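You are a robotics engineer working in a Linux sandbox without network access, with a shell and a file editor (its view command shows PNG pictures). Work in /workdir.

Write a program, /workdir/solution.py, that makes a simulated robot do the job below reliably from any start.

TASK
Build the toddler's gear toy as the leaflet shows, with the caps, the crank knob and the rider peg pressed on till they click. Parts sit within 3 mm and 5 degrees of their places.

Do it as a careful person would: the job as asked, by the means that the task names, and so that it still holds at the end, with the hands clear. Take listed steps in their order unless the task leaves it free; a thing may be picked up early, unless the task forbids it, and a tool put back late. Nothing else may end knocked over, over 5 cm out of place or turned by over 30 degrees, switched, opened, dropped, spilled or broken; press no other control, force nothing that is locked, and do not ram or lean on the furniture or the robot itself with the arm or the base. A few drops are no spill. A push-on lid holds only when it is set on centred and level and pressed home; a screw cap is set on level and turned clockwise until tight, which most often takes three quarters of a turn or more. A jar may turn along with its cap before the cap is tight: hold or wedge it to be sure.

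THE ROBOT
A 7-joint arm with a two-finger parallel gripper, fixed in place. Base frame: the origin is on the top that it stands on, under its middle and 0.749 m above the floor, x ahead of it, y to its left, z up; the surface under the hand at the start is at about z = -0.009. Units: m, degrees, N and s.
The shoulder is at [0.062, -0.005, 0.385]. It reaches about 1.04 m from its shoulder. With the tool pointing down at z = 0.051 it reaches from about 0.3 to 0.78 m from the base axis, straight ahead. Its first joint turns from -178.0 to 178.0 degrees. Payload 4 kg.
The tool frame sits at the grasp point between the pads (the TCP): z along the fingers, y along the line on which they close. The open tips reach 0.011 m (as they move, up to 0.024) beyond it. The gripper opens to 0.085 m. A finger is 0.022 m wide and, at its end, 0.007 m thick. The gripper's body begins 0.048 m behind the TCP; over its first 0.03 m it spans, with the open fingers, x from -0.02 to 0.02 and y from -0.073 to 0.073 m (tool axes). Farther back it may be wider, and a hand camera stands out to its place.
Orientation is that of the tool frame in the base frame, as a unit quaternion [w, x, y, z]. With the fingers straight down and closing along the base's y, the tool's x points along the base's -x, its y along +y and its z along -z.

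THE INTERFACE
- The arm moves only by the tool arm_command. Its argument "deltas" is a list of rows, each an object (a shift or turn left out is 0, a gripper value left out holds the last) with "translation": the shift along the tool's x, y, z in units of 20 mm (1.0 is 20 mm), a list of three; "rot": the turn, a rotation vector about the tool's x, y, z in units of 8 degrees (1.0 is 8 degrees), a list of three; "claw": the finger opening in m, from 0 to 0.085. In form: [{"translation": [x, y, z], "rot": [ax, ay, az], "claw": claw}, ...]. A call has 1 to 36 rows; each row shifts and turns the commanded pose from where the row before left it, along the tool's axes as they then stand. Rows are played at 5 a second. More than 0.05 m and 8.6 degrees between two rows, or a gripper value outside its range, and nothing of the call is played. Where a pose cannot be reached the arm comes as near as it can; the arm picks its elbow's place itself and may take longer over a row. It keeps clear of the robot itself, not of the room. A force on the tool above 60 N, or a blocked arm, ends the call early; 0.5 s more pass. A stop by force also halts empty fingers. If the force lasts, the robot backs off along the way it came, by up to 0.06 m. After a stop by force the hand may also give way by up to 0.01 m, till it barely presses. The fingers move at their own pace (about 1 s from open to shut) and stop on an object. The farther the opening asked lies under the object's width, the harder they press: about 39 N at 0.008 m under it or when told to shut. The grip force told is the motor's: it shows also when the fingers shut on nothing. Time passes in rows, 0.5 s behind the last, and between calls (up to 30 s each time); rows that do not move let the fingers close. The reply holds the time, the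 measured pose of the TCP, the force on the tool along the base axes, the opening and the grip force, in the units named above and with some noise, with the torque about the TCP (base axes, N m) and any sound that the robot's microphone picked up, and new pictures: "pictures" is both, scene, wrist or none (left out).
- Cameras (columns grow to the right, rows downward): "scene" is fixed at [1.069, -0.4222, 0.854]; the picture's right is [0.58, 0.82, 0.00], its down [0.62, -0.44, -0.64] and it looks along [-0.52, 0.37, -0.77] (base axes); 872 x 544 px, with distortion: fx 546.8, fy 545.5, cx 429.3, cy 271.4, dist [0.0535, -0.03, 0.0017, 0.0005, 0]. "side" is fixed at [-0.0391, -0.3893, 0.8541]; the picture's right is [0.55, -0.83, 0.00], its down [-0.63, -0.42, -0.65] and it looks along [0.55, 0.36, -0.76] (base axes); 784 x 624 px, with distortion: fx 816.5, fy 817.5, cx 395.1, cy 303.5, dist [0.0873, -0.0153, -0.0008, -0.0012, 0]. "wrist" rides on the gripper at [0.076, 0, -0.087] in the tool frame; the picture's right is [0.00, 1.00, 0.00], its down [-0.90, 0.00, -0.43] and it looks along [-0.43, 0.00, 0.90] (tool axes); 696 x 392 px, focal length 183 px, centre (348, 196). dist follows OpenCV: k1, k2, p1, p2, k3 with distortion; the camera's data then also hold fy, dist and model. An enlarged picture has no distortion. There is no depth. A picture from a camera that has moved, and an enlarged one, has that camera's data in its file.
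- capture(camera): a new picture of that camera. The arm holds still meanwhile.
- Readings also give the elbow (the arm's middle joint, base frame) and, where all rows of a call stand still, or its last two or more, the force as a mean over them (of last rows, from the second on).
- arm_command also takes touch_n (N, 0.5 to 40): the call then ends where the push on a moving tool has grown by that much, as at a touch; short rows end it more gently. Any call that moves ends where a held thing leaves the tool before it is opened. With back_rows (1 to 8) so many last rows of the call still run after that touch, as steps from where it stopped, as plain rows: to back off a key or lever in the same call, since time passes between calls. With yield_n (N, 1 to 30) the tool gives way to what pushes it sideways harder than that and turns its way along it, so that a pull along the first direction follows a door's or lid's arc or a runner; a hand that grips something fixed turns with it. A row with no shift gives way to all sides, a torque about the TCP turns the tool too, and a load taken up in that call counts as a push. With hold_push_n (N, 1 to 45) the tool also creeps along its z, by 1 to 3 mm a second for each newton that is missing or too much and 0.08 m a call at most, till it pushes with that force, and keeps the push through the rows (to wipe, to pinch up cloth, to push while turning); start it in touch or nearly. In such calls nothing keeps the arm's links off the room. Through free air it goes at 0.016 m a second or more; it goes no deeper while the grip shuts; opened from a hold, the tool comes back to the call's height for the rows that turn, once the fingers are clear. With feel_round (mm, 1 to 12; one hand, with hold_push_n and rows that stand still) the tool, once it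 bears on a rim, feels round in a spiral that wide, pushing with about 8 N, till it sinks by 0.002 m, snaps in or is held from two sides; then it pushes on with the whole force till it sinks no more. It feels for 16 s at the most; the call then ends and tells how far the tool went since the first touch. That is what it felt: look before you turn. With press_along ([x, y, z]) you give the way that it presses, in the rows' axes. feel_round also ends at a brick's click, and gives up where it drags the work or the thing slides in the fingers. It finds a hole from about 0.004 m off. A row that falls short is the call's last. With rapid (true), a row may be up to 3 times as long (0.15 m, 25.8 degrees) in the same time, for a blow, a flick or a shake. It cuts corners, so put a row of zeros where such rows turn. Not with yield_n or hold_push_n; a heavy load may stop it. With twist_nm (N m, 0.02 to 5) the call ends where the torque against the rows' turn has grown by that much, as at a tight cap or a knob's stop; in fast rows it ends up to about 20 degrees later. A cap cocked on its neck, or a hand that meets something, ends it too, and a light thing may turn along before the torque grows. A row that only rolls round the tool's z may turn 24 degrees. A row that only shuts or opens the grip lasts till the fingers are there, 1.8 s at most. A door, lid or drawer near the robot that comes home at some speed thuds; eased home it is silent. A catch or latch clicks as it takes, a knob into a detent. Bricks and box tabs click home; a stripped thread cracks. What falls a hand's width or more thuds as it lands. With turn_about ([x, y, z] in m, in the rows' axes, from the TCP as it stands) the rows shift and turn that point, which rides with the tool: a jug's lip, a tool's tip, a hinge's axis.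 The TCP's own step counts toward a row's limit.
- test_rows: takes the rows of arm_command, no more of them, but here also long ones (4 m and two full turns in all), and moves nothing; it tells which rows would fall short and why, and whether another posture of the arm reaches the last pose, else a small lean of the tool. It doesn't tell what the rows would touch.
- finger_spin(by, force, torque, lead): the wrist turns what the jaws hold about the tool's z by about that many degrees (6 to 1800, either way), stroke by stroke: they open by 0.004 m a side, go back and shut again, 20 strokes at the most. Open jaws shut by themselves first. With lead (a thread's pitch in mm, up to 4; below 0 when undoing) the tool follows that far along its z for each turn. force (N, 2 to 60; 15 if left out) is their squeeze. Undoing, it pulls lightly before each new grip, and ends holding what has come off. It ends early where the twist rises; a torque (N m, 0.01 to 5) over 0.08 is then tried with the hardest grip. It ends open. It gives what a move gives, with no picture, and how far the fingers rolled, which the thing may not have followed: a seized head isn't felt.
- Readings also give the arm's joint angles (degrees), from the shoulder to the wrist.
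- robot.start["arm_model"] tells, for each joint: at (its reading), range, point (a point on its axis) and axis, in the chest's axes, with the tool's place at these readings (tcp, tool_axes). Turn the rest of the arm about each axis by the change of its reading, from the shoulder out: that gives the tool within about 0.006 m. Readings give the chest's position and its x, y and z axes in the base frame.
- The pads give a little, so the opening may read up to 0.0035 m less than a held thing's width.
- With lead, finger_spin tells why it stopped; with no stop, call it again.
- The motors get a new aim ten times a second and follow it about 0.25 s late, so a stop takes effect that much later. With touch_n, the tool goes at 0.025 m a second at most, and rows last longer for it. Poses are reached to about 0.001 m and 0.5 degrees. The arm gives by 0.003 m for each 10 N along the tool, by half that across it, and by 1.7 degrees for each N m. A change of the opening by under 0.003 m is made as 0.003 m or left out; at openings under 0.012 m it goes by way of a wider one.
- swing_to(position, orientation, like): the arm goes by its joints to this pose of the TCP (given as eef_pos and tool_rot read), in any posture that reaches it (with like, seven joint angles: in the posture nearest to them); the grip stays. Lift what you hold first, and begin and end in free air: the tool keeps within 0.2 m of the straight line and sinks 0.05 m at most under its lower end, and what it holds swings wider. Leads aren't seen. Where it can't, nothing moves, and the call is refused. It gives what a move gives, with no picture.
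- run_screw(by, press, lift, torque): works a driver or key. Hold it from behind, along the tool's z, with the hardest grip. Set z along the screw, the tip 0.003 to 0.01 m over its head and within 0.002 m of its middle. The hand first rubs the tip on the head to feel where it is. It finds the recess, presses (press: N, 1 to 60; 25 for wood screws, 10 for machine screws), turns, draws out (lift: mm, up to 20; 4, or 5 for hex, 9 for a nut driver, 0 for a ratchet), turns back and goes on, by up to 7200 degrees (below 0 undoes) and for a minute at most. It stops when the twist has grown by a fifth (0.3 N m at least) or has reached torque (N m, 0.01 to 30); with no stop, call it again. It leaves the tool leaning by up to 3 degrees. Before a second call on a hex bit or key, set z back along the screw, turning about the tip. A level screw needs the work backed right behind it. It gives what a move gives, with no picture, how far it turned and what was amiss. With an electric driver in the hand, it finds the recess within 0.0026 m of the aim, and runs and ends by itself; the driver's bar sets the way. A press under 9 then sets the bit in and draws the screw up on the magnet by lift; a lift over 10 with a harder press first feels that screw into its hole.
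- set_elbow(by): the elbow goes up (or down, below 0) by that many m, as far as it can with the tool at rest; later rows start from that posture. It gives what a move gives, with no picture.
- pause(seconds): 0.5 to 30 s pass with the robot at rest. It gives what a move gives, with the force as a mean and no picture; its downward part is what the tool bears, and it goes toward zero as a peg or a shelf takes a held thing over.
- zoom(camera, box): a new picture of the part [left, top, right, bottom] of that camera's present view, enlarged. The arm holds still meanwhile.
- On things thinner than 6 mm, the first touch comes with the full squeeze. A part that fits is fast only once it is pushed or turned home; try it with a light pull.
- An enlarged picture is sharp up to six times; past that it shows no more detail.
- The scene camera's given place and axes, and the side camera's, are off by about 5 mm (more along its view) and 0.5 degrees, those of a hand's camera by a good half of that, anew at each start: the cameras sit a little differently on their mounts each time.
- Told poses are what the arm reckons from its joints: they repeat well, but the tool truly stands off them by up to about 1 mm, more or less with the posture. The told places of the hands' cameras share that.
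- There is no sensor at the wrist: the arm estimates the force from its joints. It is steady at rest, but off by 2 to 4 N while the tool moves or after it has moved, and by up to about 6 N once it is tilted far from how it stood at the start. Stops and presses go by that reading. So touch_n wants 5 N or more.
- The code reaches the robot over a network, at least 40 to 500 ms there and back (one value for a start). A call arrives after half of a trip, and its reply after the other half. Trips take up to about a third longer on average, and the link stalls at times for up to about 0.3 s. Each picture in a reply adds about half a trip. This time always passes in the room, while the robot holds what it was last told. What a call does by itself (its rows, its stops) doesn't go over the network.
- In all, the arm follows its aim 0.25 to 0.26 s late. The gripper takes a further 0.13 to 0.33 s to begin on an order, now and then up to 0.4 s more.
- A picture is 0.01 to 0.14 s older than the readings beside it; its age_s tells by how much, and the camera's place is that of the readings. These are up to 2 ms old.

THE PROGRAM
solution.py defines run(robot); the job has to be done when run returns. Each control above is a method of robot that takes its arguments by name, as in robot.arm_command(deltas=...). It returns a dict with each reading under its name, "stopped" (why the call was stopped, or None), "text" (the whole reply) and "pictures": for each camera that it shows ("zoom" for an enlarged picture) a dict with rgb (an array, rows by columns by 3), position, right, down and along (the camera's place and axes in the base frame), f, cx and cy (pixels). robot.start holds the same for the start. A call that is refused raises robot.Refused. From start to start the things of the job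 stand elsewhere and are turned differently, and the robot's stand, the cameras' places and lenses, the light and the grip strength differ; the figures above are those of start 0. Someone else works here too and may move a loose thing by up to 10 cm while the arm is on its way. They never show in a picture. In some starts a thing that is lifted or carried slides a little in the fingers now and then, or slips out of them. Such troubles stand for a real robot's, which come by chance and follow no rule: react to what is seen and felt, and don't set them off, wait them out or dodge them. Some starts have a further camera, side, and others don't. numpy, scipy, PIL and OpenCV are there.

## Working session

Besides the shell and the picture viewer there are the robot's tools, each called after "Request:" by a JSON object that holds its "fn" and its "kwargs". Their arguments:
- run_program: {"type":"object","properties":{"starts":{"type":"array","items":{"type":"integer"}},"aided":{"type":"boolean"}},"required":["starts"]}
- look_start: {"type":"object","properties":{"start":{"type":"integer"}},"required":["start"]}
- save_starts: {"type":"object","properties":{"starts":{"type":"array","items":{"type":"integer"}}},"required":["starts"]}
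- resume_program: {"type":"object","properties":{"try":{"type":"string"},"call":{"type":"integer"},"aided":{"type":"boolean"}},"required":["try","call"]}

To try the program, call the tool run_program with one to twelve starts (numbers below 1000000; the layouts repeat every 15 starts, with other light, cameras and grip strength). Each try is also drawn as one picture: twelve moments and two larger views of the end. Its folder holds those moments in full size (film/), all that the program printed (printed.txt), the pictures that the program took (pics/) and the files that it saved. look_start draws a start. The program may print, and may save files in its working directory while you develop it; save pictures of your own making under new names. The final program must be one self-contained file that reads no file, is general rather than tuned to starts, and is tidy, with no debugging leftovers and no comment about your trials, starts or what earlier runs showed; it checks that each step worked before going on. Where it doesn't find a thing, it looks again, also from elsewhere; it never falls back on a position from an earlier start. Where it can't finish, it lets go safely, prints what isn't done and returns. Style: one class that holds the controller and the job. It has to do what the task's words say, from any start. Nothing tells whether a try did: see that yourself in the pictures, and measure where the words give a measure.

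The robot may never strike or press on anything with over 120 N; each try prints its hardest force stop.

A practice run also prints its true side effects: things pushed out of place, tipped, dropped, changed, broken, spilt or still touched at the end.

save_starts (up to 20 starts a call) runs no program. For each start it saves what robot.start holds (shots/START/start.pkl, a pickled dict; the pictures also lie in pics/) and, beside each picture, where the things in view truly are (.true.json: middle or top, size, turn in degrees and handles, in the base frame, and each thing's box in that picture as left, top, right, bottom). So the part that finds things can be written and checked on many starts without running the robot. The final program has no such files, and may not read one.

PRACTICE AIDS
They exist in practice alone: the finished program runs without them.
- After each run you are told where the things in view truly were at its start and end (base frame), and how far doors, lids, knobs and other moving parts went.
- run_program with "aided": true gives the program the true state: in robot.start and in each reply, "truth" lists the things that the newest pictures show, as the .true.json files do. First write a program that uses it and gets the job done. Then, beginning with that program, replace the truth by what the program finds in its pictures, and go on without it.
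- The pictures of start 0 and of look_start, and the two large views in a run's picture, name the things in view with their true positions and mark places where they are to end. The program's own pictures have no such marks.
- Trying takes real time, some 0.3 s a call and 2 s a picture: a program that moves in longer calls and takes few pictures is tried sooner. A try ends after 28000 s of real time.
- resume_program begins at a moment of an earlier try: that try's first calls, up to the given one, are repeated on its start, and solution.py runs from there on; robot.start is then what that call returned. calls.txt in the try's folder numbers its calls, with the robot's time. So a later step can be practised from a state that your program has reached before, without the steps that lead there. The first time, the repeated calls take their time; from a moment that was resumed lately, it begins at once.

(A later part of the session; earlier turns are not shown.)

Request:
{"fn": "run_program", "kwargs": {"starts": [0], "aided": true}}

```text
start 0: the program ran to its end; ended at 1 s after 11 calls; force stops 0; side effects: none; picture: runs/002_start0/film.png
truly, at the start (base frame, m): gear board middle [0.533, 0.035, 0.019], turned -13.0 degrees; toy gear middle [0.298, 0.085, 0.003], turned -109.0 degrees; toy gear middle [0.27, -0.074, 0.003], turned 121.0 degrees; toy gear middle [0.342, 0.244, 0.003], turned 17.0 degrees; toy gear middle [0.77, -0.096, 0.003], turned 5.0 degrees; toy gear middle [0.936, -0.027, 0.003], turned 66.0 degrees; toy gear middle [0.778, 0.016, 0.003], turned -15.0 degrees; peg cap middle [0.493, -0.137, 0.0], turned 161.0 degrees; peg cap middle [0.589, 0.154, 0.0], turned 35.0 degrees; peg cap middle [0.402, -0.087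, 0.0], turned 126.0 degrees; peg cap middle [0.459, 0.193, 0.0], turned 51.0 degrees; peg cap middle [0.546, -0.183, 0.0], turned -156.0 degrees; peg cap middle [0.781, 0.149, 0.0], turned -46.0 degrees; crank knob middle [0.176, 0.271, 0.002], turned 122.0 degrees; rider peg middle [0.835, -0.222, 0.003], turned -42.0 degrees
truly, at the end (base frame, m): gear board middle [0.533, 0.035, 0.019], turned -13.0 degrees; toy gear middle [0.298, 0.085, 0.003], turned -109.0 degrees; toy gear middle [0.27, -0.074, 0.003], turned 121.0 degrees; toy gear middle [0.342, 0.244, 0.003], turned 17.0 degrees; toy gear middle [0.77, -0.096, 0.003], turned 5.0 degrees; toy gear middle [0.936, -0.027, 0.003], turned 66.0 degrees; toy gear middle [0.778, 0.016, 0.003], turned -15.0 degrees; peg cap middle [0.493, -0.137, 0.0], turned 161.0 degrees; peg cap middle [0.589, 0.154, 0.0], turned 35.0 degrees; peg cap middle [0.402, -0.087, 0.0], turned 126.0 degrees; peg cap middle [0.459, 0.193, 0.0], turned 51.0 degrees; peg cap middle [0.546, -0.183, 0.0], turned -156.0 degrees; peg cap middle [0.781, 0.149, 0.0], turned -46.0 degrees; crank knob middle [0.176, 0.271, 0.002], turned 122.0 degrees; rider peg middle [0.835, -0.222, 0.003], turned -42.0 degrees
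9.0, 'tilt': 0, 'foot_top_z': [-0.009, 0.016]}, {'name': 'toy gear', 'centre': [0.27, -0.074, 0.003], 'size': [0.058, 0.058, 0.025], 'yaw': 121.0, 'tilt': 0, 'foot_top_z': [-0.009, 0.016]}, {'name': 'toy gear', 'centre': [0.342, 0.244, 0.003], 'size': [0.082, 0.082, 0.025], 'yaw': 17.0, 'tilt': 0, 'foot_top_z': [-0.009, 0.016]}, {'name': 'toy gear', 'centre': [0.77, -0.096, 0.003], 'size': [0.062, 0.063, 0.025], 'yaw': 5.0, 'tilt': 0, 'foot_top_z': [-0.009, 0.016]}, {'name': 'toy gear', 'centre': [0.936, -0.027, 0.003], 'size': [0.07, 0.067, 0.025], 'yaw': 66.0, 'tilt': 0, 'foot_top_z': [-0.009, 0.016]}, {'name': 'toy gear', 'centre': [0.778, 0.016, 0.003], 'size': [0.094, 0.092, 0.025], 'yaw': -15.0, 'tilt': 0, 'foot_top_z': [-0.009, 0.016]}, {'name': 'peg cap', 'centre': [0.493, -0.137, 0.0], 'size': [0.023, 0.023, 0.018], 'yaw': 161.0, 'tilt': 0, 'foot_top_z': [-0.009, 0.008]}, {'name': 'peg cap', 'centre': [0.589, 0.154, 0.0], 'size': [0.023, 0.023, 0.018], 'yaw': 35.0, 'tilt': 0, 'foot_top_z': [-0.009, 0.008]}, {'name': 'peg cap', 'centre': [0.402, -0.087, 0.0], 'size': [0.023, 0.023, 0.018], 'yaw': 126.0, 'tilt': 0, 'foot_top_z': [-0.009, 0.008]}, {'name': 'peg cap', 'centre': [0.459, 0.193, 0.0], 'size': [0.023, 0.023, 0.018], 'yaw': 51.0, 'tilt': 0, 'foot_top_z': [-0.009, 0.008]}, {'name': 'peg cap', 'centre': [0.546, -0.183, 0.0], 'size': [0.023, 0.023, 0.018], 'yaw': -156.0, 'tilt': 0, 'foot_top_z': [-0.009, 0.008]}, {'name': 'peg cap', 'centre': [0.781, 0.149, 0.0], 'size': [0.023, 0.023, 0.018], 'yaw': -46.0, 'tilt': 0, 'foot_top_z': [-0.009, 0.008]}, {'name': 'crank knob', 'centre': [0.176, 0.271, 0.002], 'size': [0.024, 0.024, 0.053], 'yaw': 122.0, 'tilt': 85, 'foot_top_z': [-0.012, 0.016]}, {'name': 'rider peg', 'centre': [0.835, -0.222, 0.003], 'size': [0.025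, 0.025, 0.059], 'yaw': -42.0, 'tilt': 84, 'foot_top_z': [-0.013, 0.019]}]
2.20 times; it has an f, cx and cy of its own
{'position': array([-0.0391, -0.3893,  0.8541]), 'right': array([ 0.5505, -0.8349,  0.    ]), 'down': array([-0.6321, -0.4168, -0.6533]), 'along': array([ 0.5454,  0.3596, -0.7571]), 'f': 1796.6, 'cx': 782.5, 'cy': 658.7, 'age_s': 0.102, 'rgb': (630, 784, 3)}
2.61 times; it has an f, cx and cy of its own
{'position': array([ 0.4575, -0.0979,  0.4209]), 'right': array([ 2.0e-04,  1.0e+00, -1.5e-03]), 'down': array([9.022e-01, 5.000e-04, 4.312e-01]), 'along': array([ 0.4312, -0.0014, -0.9022]), 'f': 478.9, 'cx': 172.9, 'cy': 355.4, 'age_s': 0.088, 'rgb': (392, 696, 3)}
```

```bash
cd /workdir; ls -R runs | head -60; cat runs/002_start0/printed.txt | head -3 | cut -c1-900; cat runs/002_start0/calls.txt
```

```text
runs:
002_start0

runs/002_start0:
calls.txt
film
film.png
pics
printed.txt
solution.py

runs/002_start0/film:
00_0s.png
01_0s.png
02_0s.png
03_0s.png
04_0s.png
05_0s.png
06_1s.png
07_1s.png
08_1s.png
09_1s.png
10_1s.png
11_1s.png

runs/002_start0/pics:
000_scene.json
000_scene.png
000_side.json
000_side.png
000_wrist.json
000_wrist.png
001_zoom.json
001_zoom.png
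002_zoom.json
002_zoom.png
003_zoom.json
003_zoom.png
004_zoom.json
004_zoom.png
005_zoom.json
005_zoom.png
006_zoom.json
006_zoom.png
007_zoom.json
007_zoom.png
008_zoom.json
008_zoom.png
009_zoom.json
009_zoom.png
010_zoom.json
010_zoom.png
011_zoom.json
011_zoom.png
['Refused', '_answer', '_n', 'start']
[{'name': 'gear board', 'centre': [0.533, 0.035, 0.019], 'size': [0.315, 0.182, 0.056], 'yaw': -13.0, 'tilt': 0, 'foot_top_z': [-0.009, 0.047]}, {'name': 'toy gear', 'centre': [0.298, 0.085, 0.003], 'size': [0.106, 0.106, 0.025], 'yaw': -109.0, 'tilt': 0, 'foot_top_z': [-0.009, 0.016]}, {'name': 'toy gear', 'centre': [0.27, -0.074, 0.003], 'size': [0.058, 0.058, 0.025], 'yaw': 121.0, 'tilt': 0, 'foot_top_z': [-0.009, 0.016]}, {'name': 'toy gear', 'centre': [0.342, 0.244, 0.003], 'size': [0.082, 0.082, 0.025], 'yaw': 17.0, 'tilt': 0, 'foot_top_z': [-0.009, 0.016]}, {'name': 'toy gear', 'centre': [0.77, -0.096, 0.003], 'size': [0.062, 0.063, 0.025], 'yaw': 5.0, 'tilt': 0, 'foot_top_z': [-0.009, 0.016]}, {'name': 'toy gear', 'centre': [0.936, -0.027, 0.003], 'size': [0.07, 0.067, 0.025], 'yaw': 66.0, 'tilt': 0, 'foot_top_z': [-0.009, 0.016]}, {'name': 'toy gear', 'centre': [0.778, 0.016, 0.
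2.20 times; it has an f, cx and cy of its own
1 0.1 s zoom
2 0.2 s zoom
3 0.3 s zoom
4 0.5 s zoom
5 0.6 s zoom
6 0.7 s zoom
7 0.8 s zoom
8 0.9 s zoom
9 1.0 s zoom
10 1.2 s zoom
11 1.3 s zoom
```

View /workdir/runs/002_start0/pics/001_zoom.png

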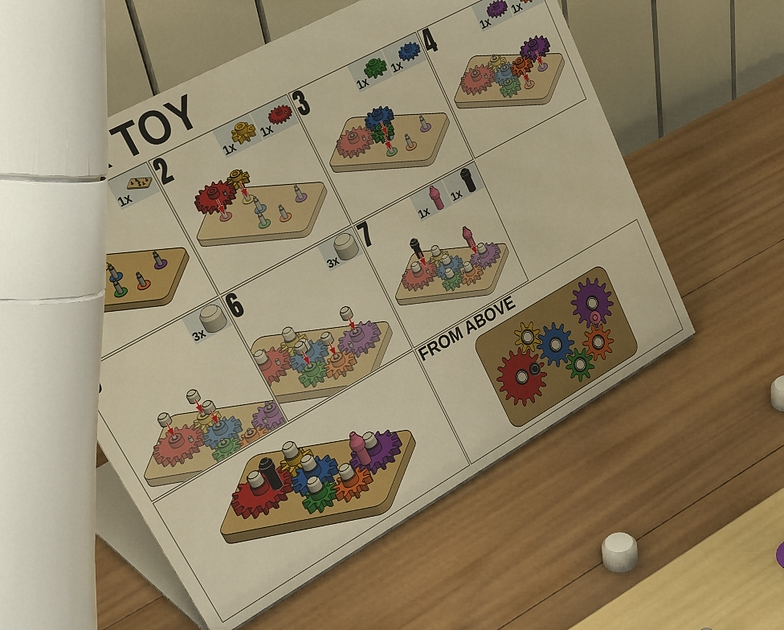

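View /workdir/runs/002_start0/pics/002_zoom.png

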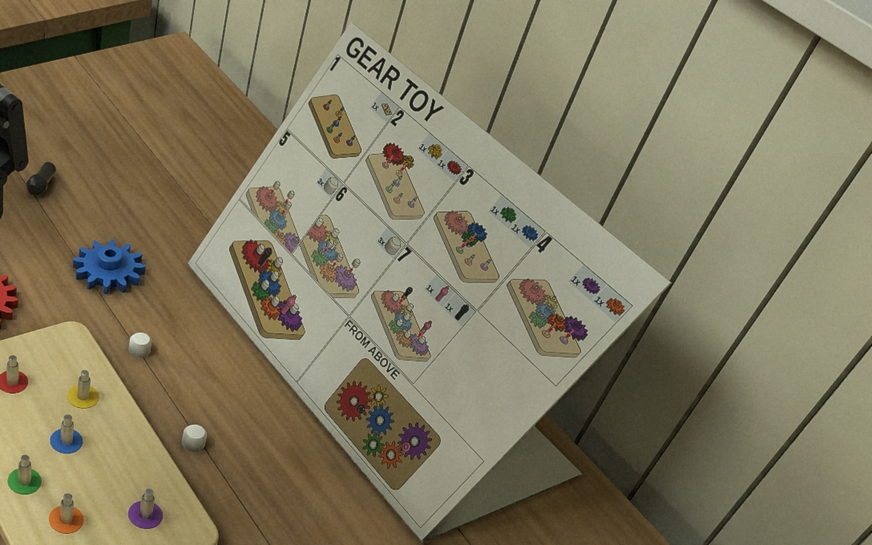

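View /workdir/runs/002_start0/pics/007_zoom.png

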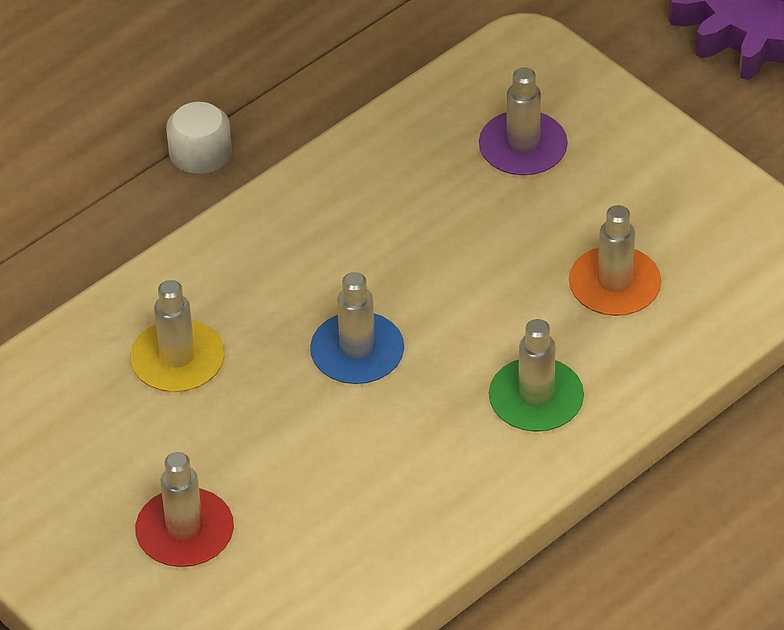

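View /workdir/runs/002_start0/pics/008_zoom.png

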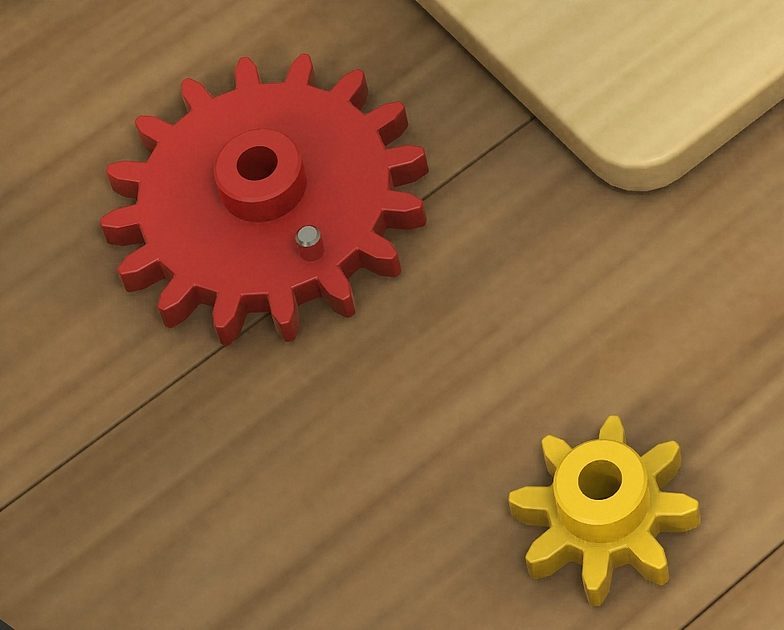

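View /workdir/runs/002_start0/pics/009_zoom.png

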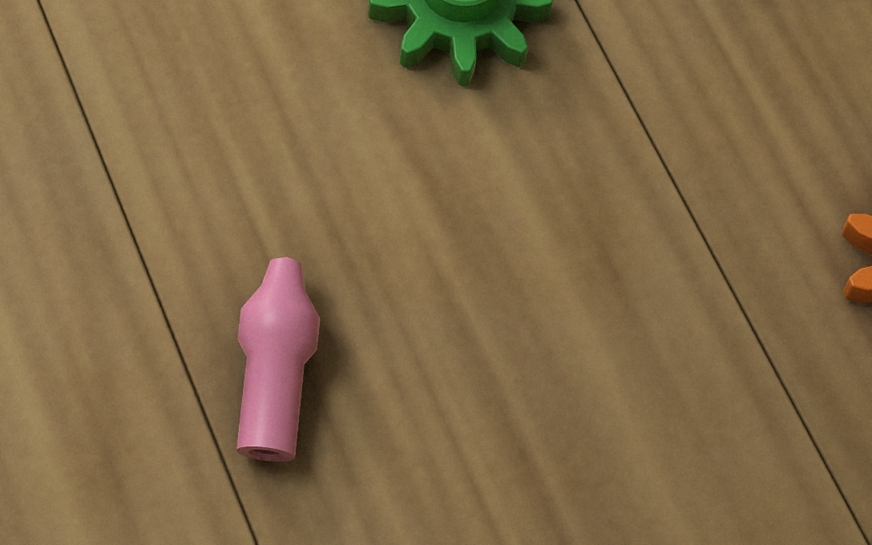

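View /workdir/runs/002_start0/pics/006_zoom.png

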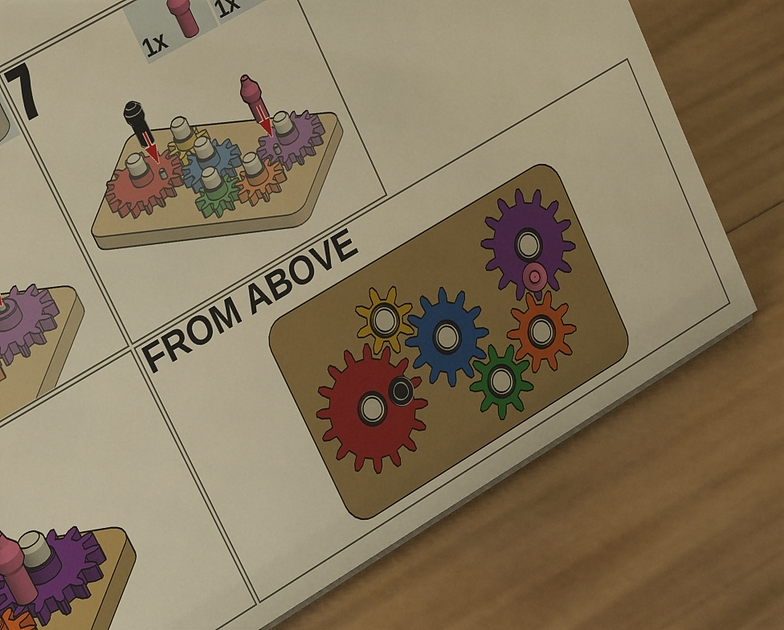

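View /workdir/tmp/sc0.png

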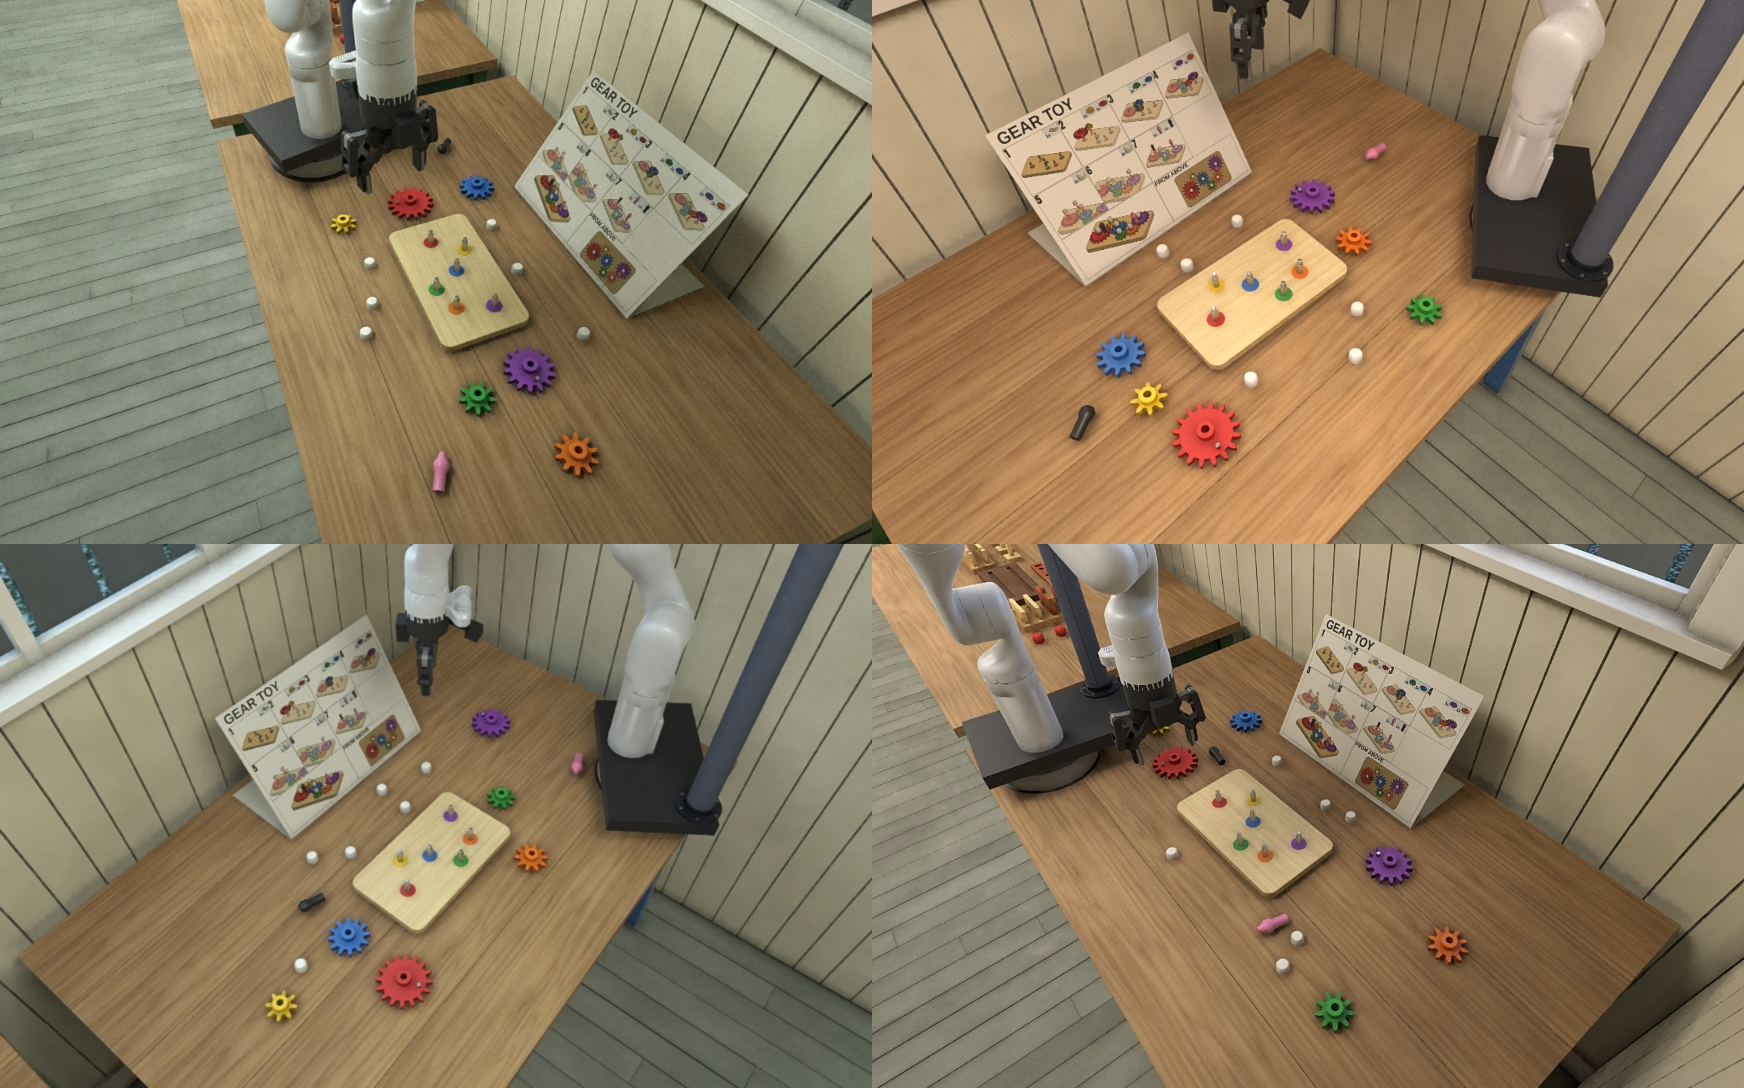

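View /workdir/tmp/sc4.png

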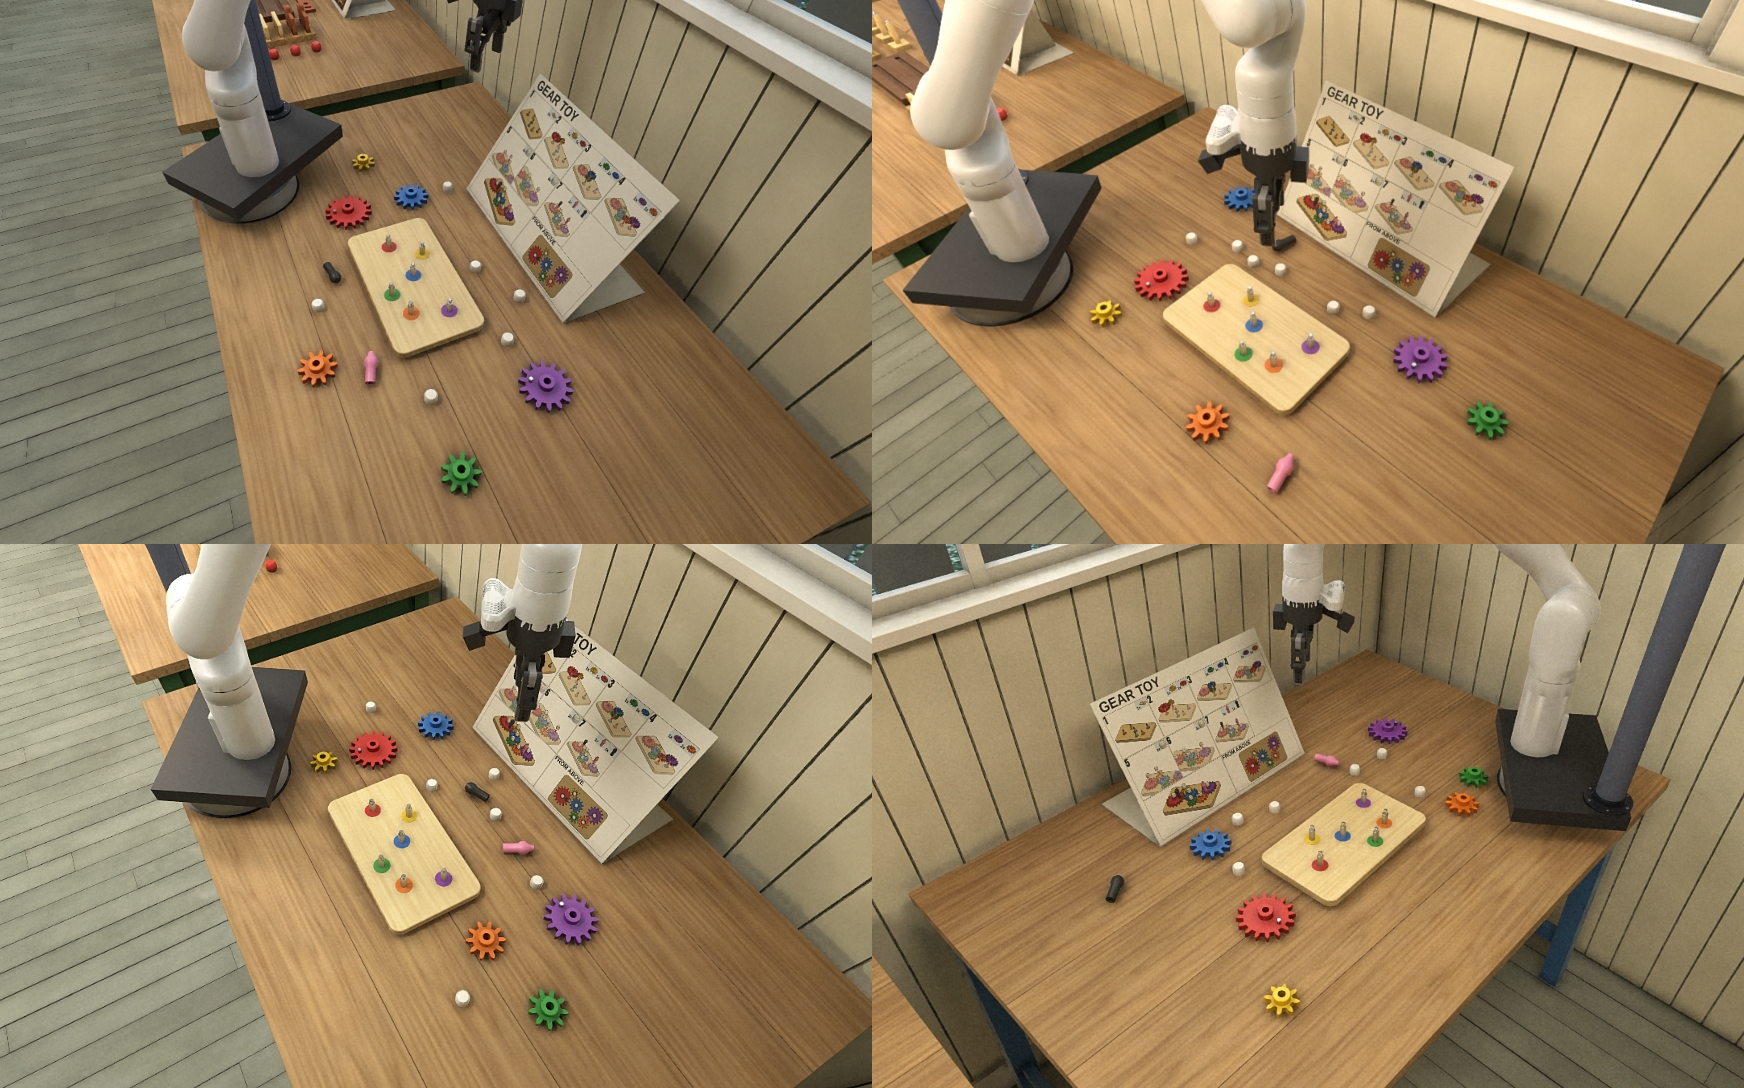

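View /workdir/tmp/sc8.png

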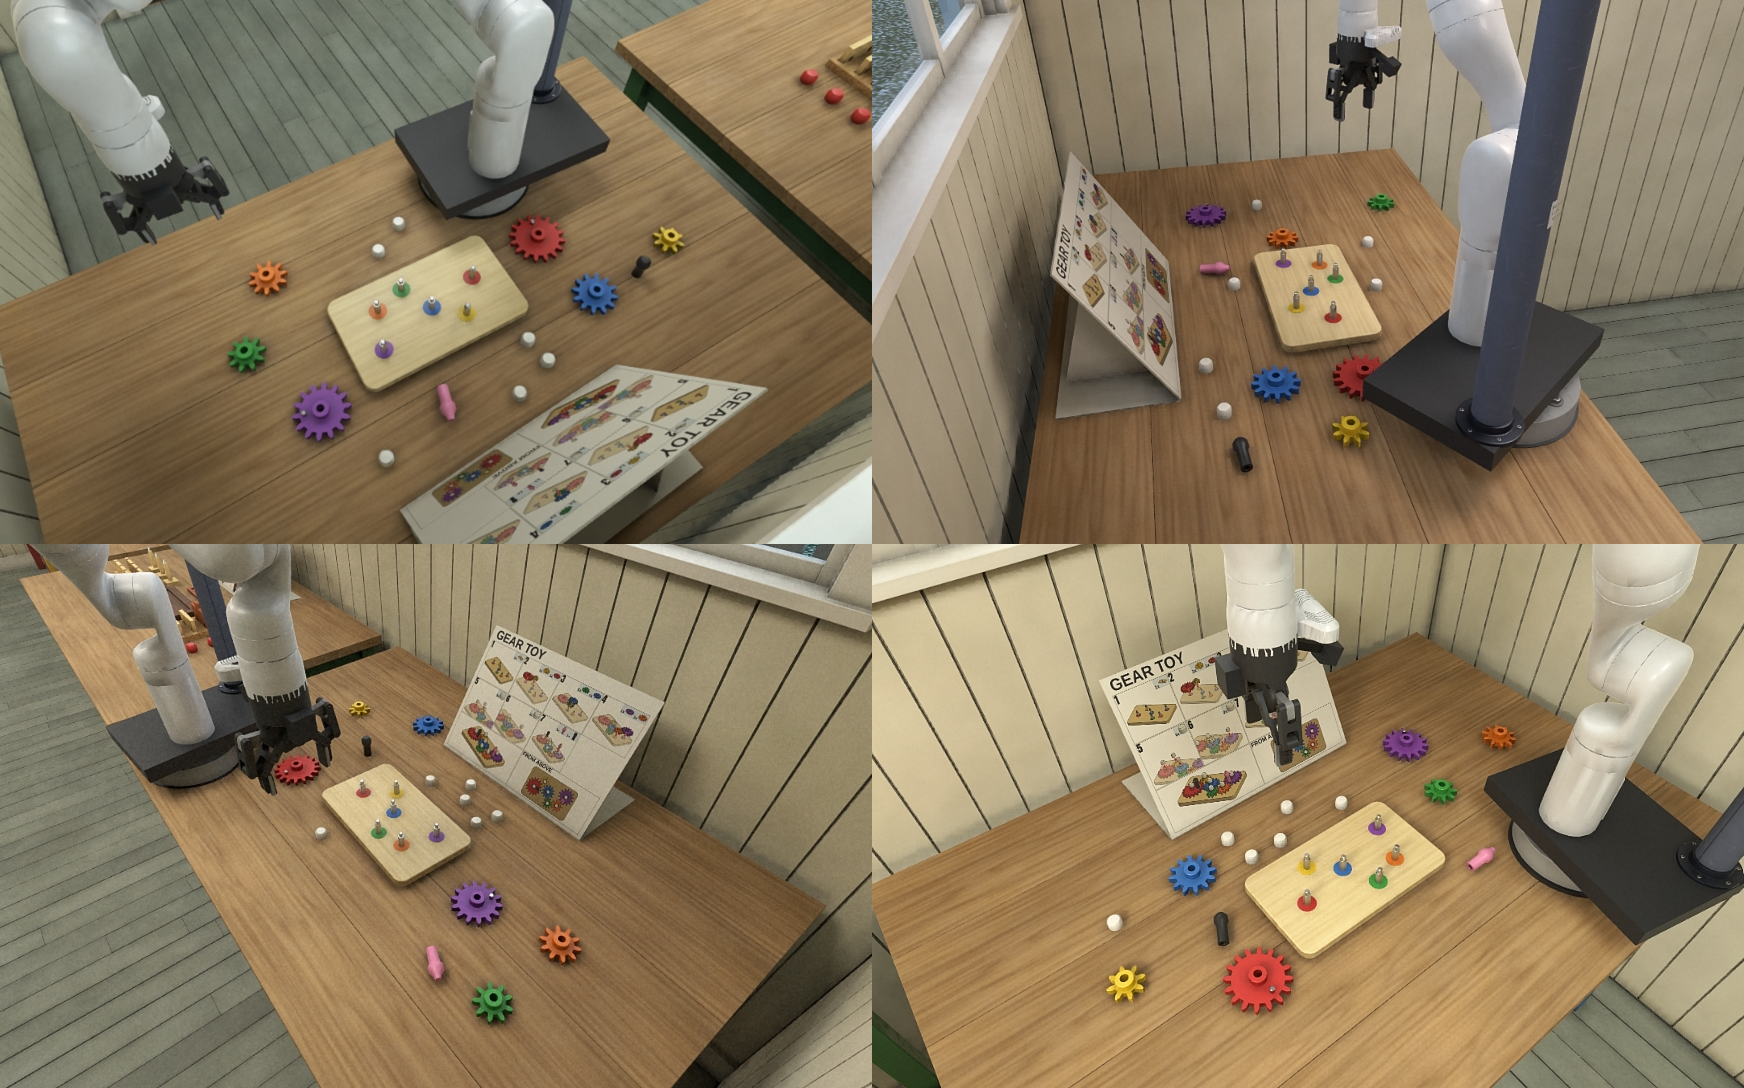

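View /workdir/tmp/sc12.png

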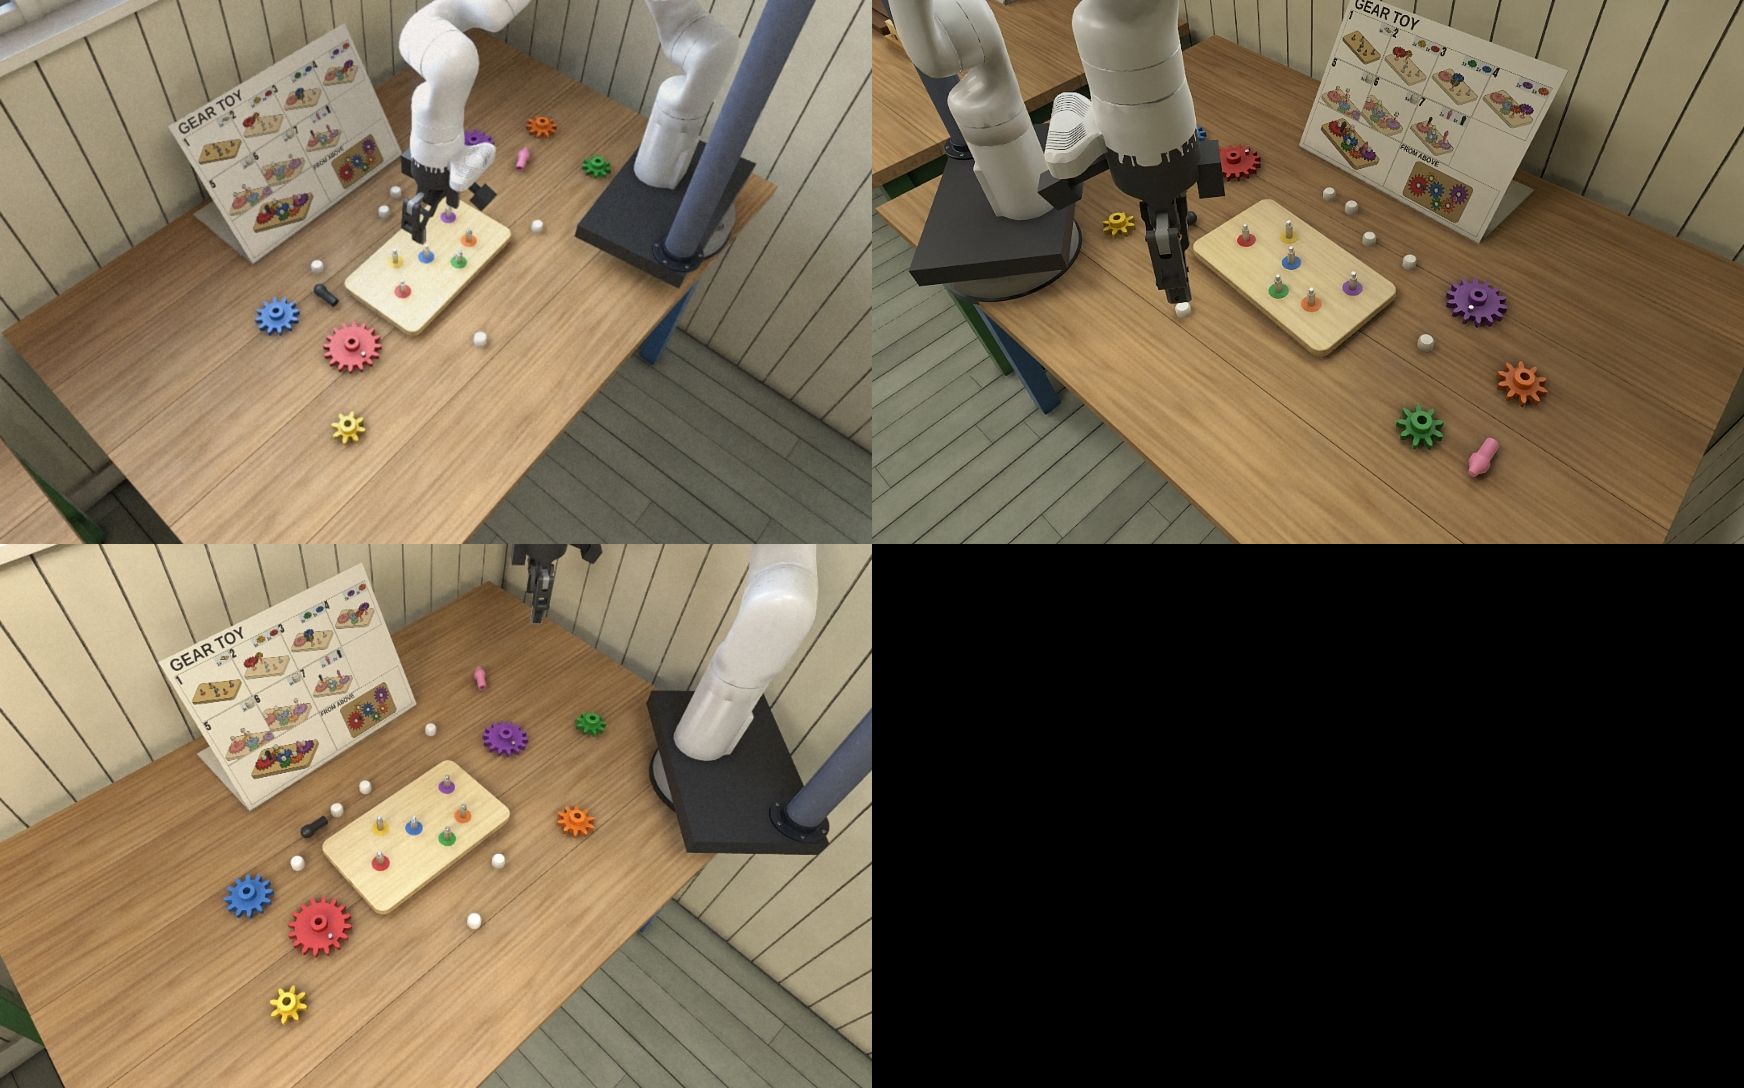

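View /workdir/runs/002_start0/film.png

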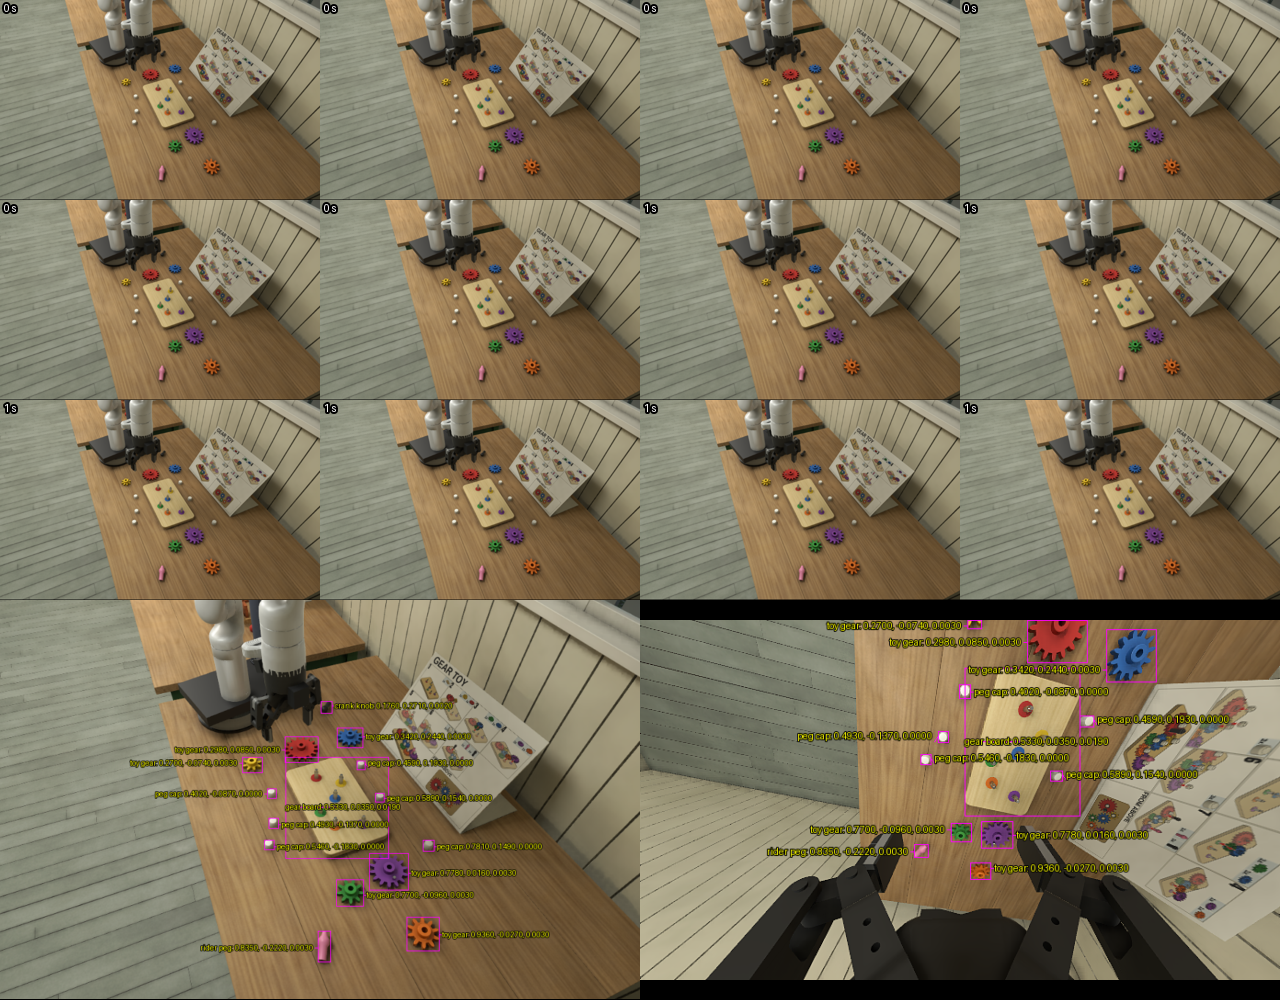

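Request:
{"fn": "save_starts", "kwargs": {"starts": [15,16,17,18,19,20,21,22,23,24,25,26,27,28,29,30,31,32,33,34]}}

```text
shots/15: start.pkl, pics/000_scene.true.json, pics/000_wrist.true.json, pics/000_side.true.json
shots/16: start.pkl, pics/000_scene.true.json, pics/000_wrist.true.json, pics/000_side.true.json
shots/17: start.pkl, pics/000_scene.true.json, pics/000_wrist.true.json, pics/000_side.true.json
shots/18: start.pkl, pics/000_scene.true.json, pics/000_wrist.true.json, pics/000_side.true.json
shots/19: start.pkl, pics/000_scene.true.json, pics/000_wrist.true.json, pics/000_side.true.json
shots/20: start.pkl, pics/000_scene.true.json, pics/000_wrist.true.json, pics/000_side.true.json
shots/21: start.pkl, pics/000_scene.true.json, pics/000_wrist.true.json, pics/000_side.true.json
shots/22: start.pkl, pics/000_scene.true.json, pics/000_wrist.true.json, pics/000_side.true.json
shots/23: start.pkl, pics/000_scene.true.json, pics/000_wrist.true.json, pics/000_side.true.json
shots/24: start.pkl, pics/000_scene.true.json, pics/000_wrist.true.json, pics/000_side.true.json
shots/25: start.pkl, pics/000_scene.true.json, pics/000_wrist.true.json, pics/000_side.true.json
shots/26: start.pkl, pics/000_scene.true.json, pics/000_wrist.true.json, pics/000_side.true.json
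shots/27: start.pkl, pics/000_scene.true.json, pics/000_wrist.true.json, pics/000_side.true.json
shots/28: start.pkl, pics/000_scene.true.json, pics/000_wrist.true.json, pics/000_side.true.json
shots/29: start.pkl, pics/000_scene.true.json, pics/000_wrist.true.json, pics/000_side.true.json
shots/30: start.pkl, pics/000_scene.true.json, pics/000_wrist.true.json, pics/000_side.true.json
shots/31: start.pkl, pics/000_scene.true.json, pics/000_wrist.true.json, pics/000_side.true.json
shots/32: start.pkl, pics/000_scene.true.json, pics/000_wrist.true.json, pics/000_side.true.json
shots/33: start.pkl, pics/000_scene.true.json, pics/000_wrist.true.json, pics/000_side.true.json
shots/34: start.pkl, pics/000_scene.true.json, pics/000_wrist.true.json, pics/000_side.true.json
```

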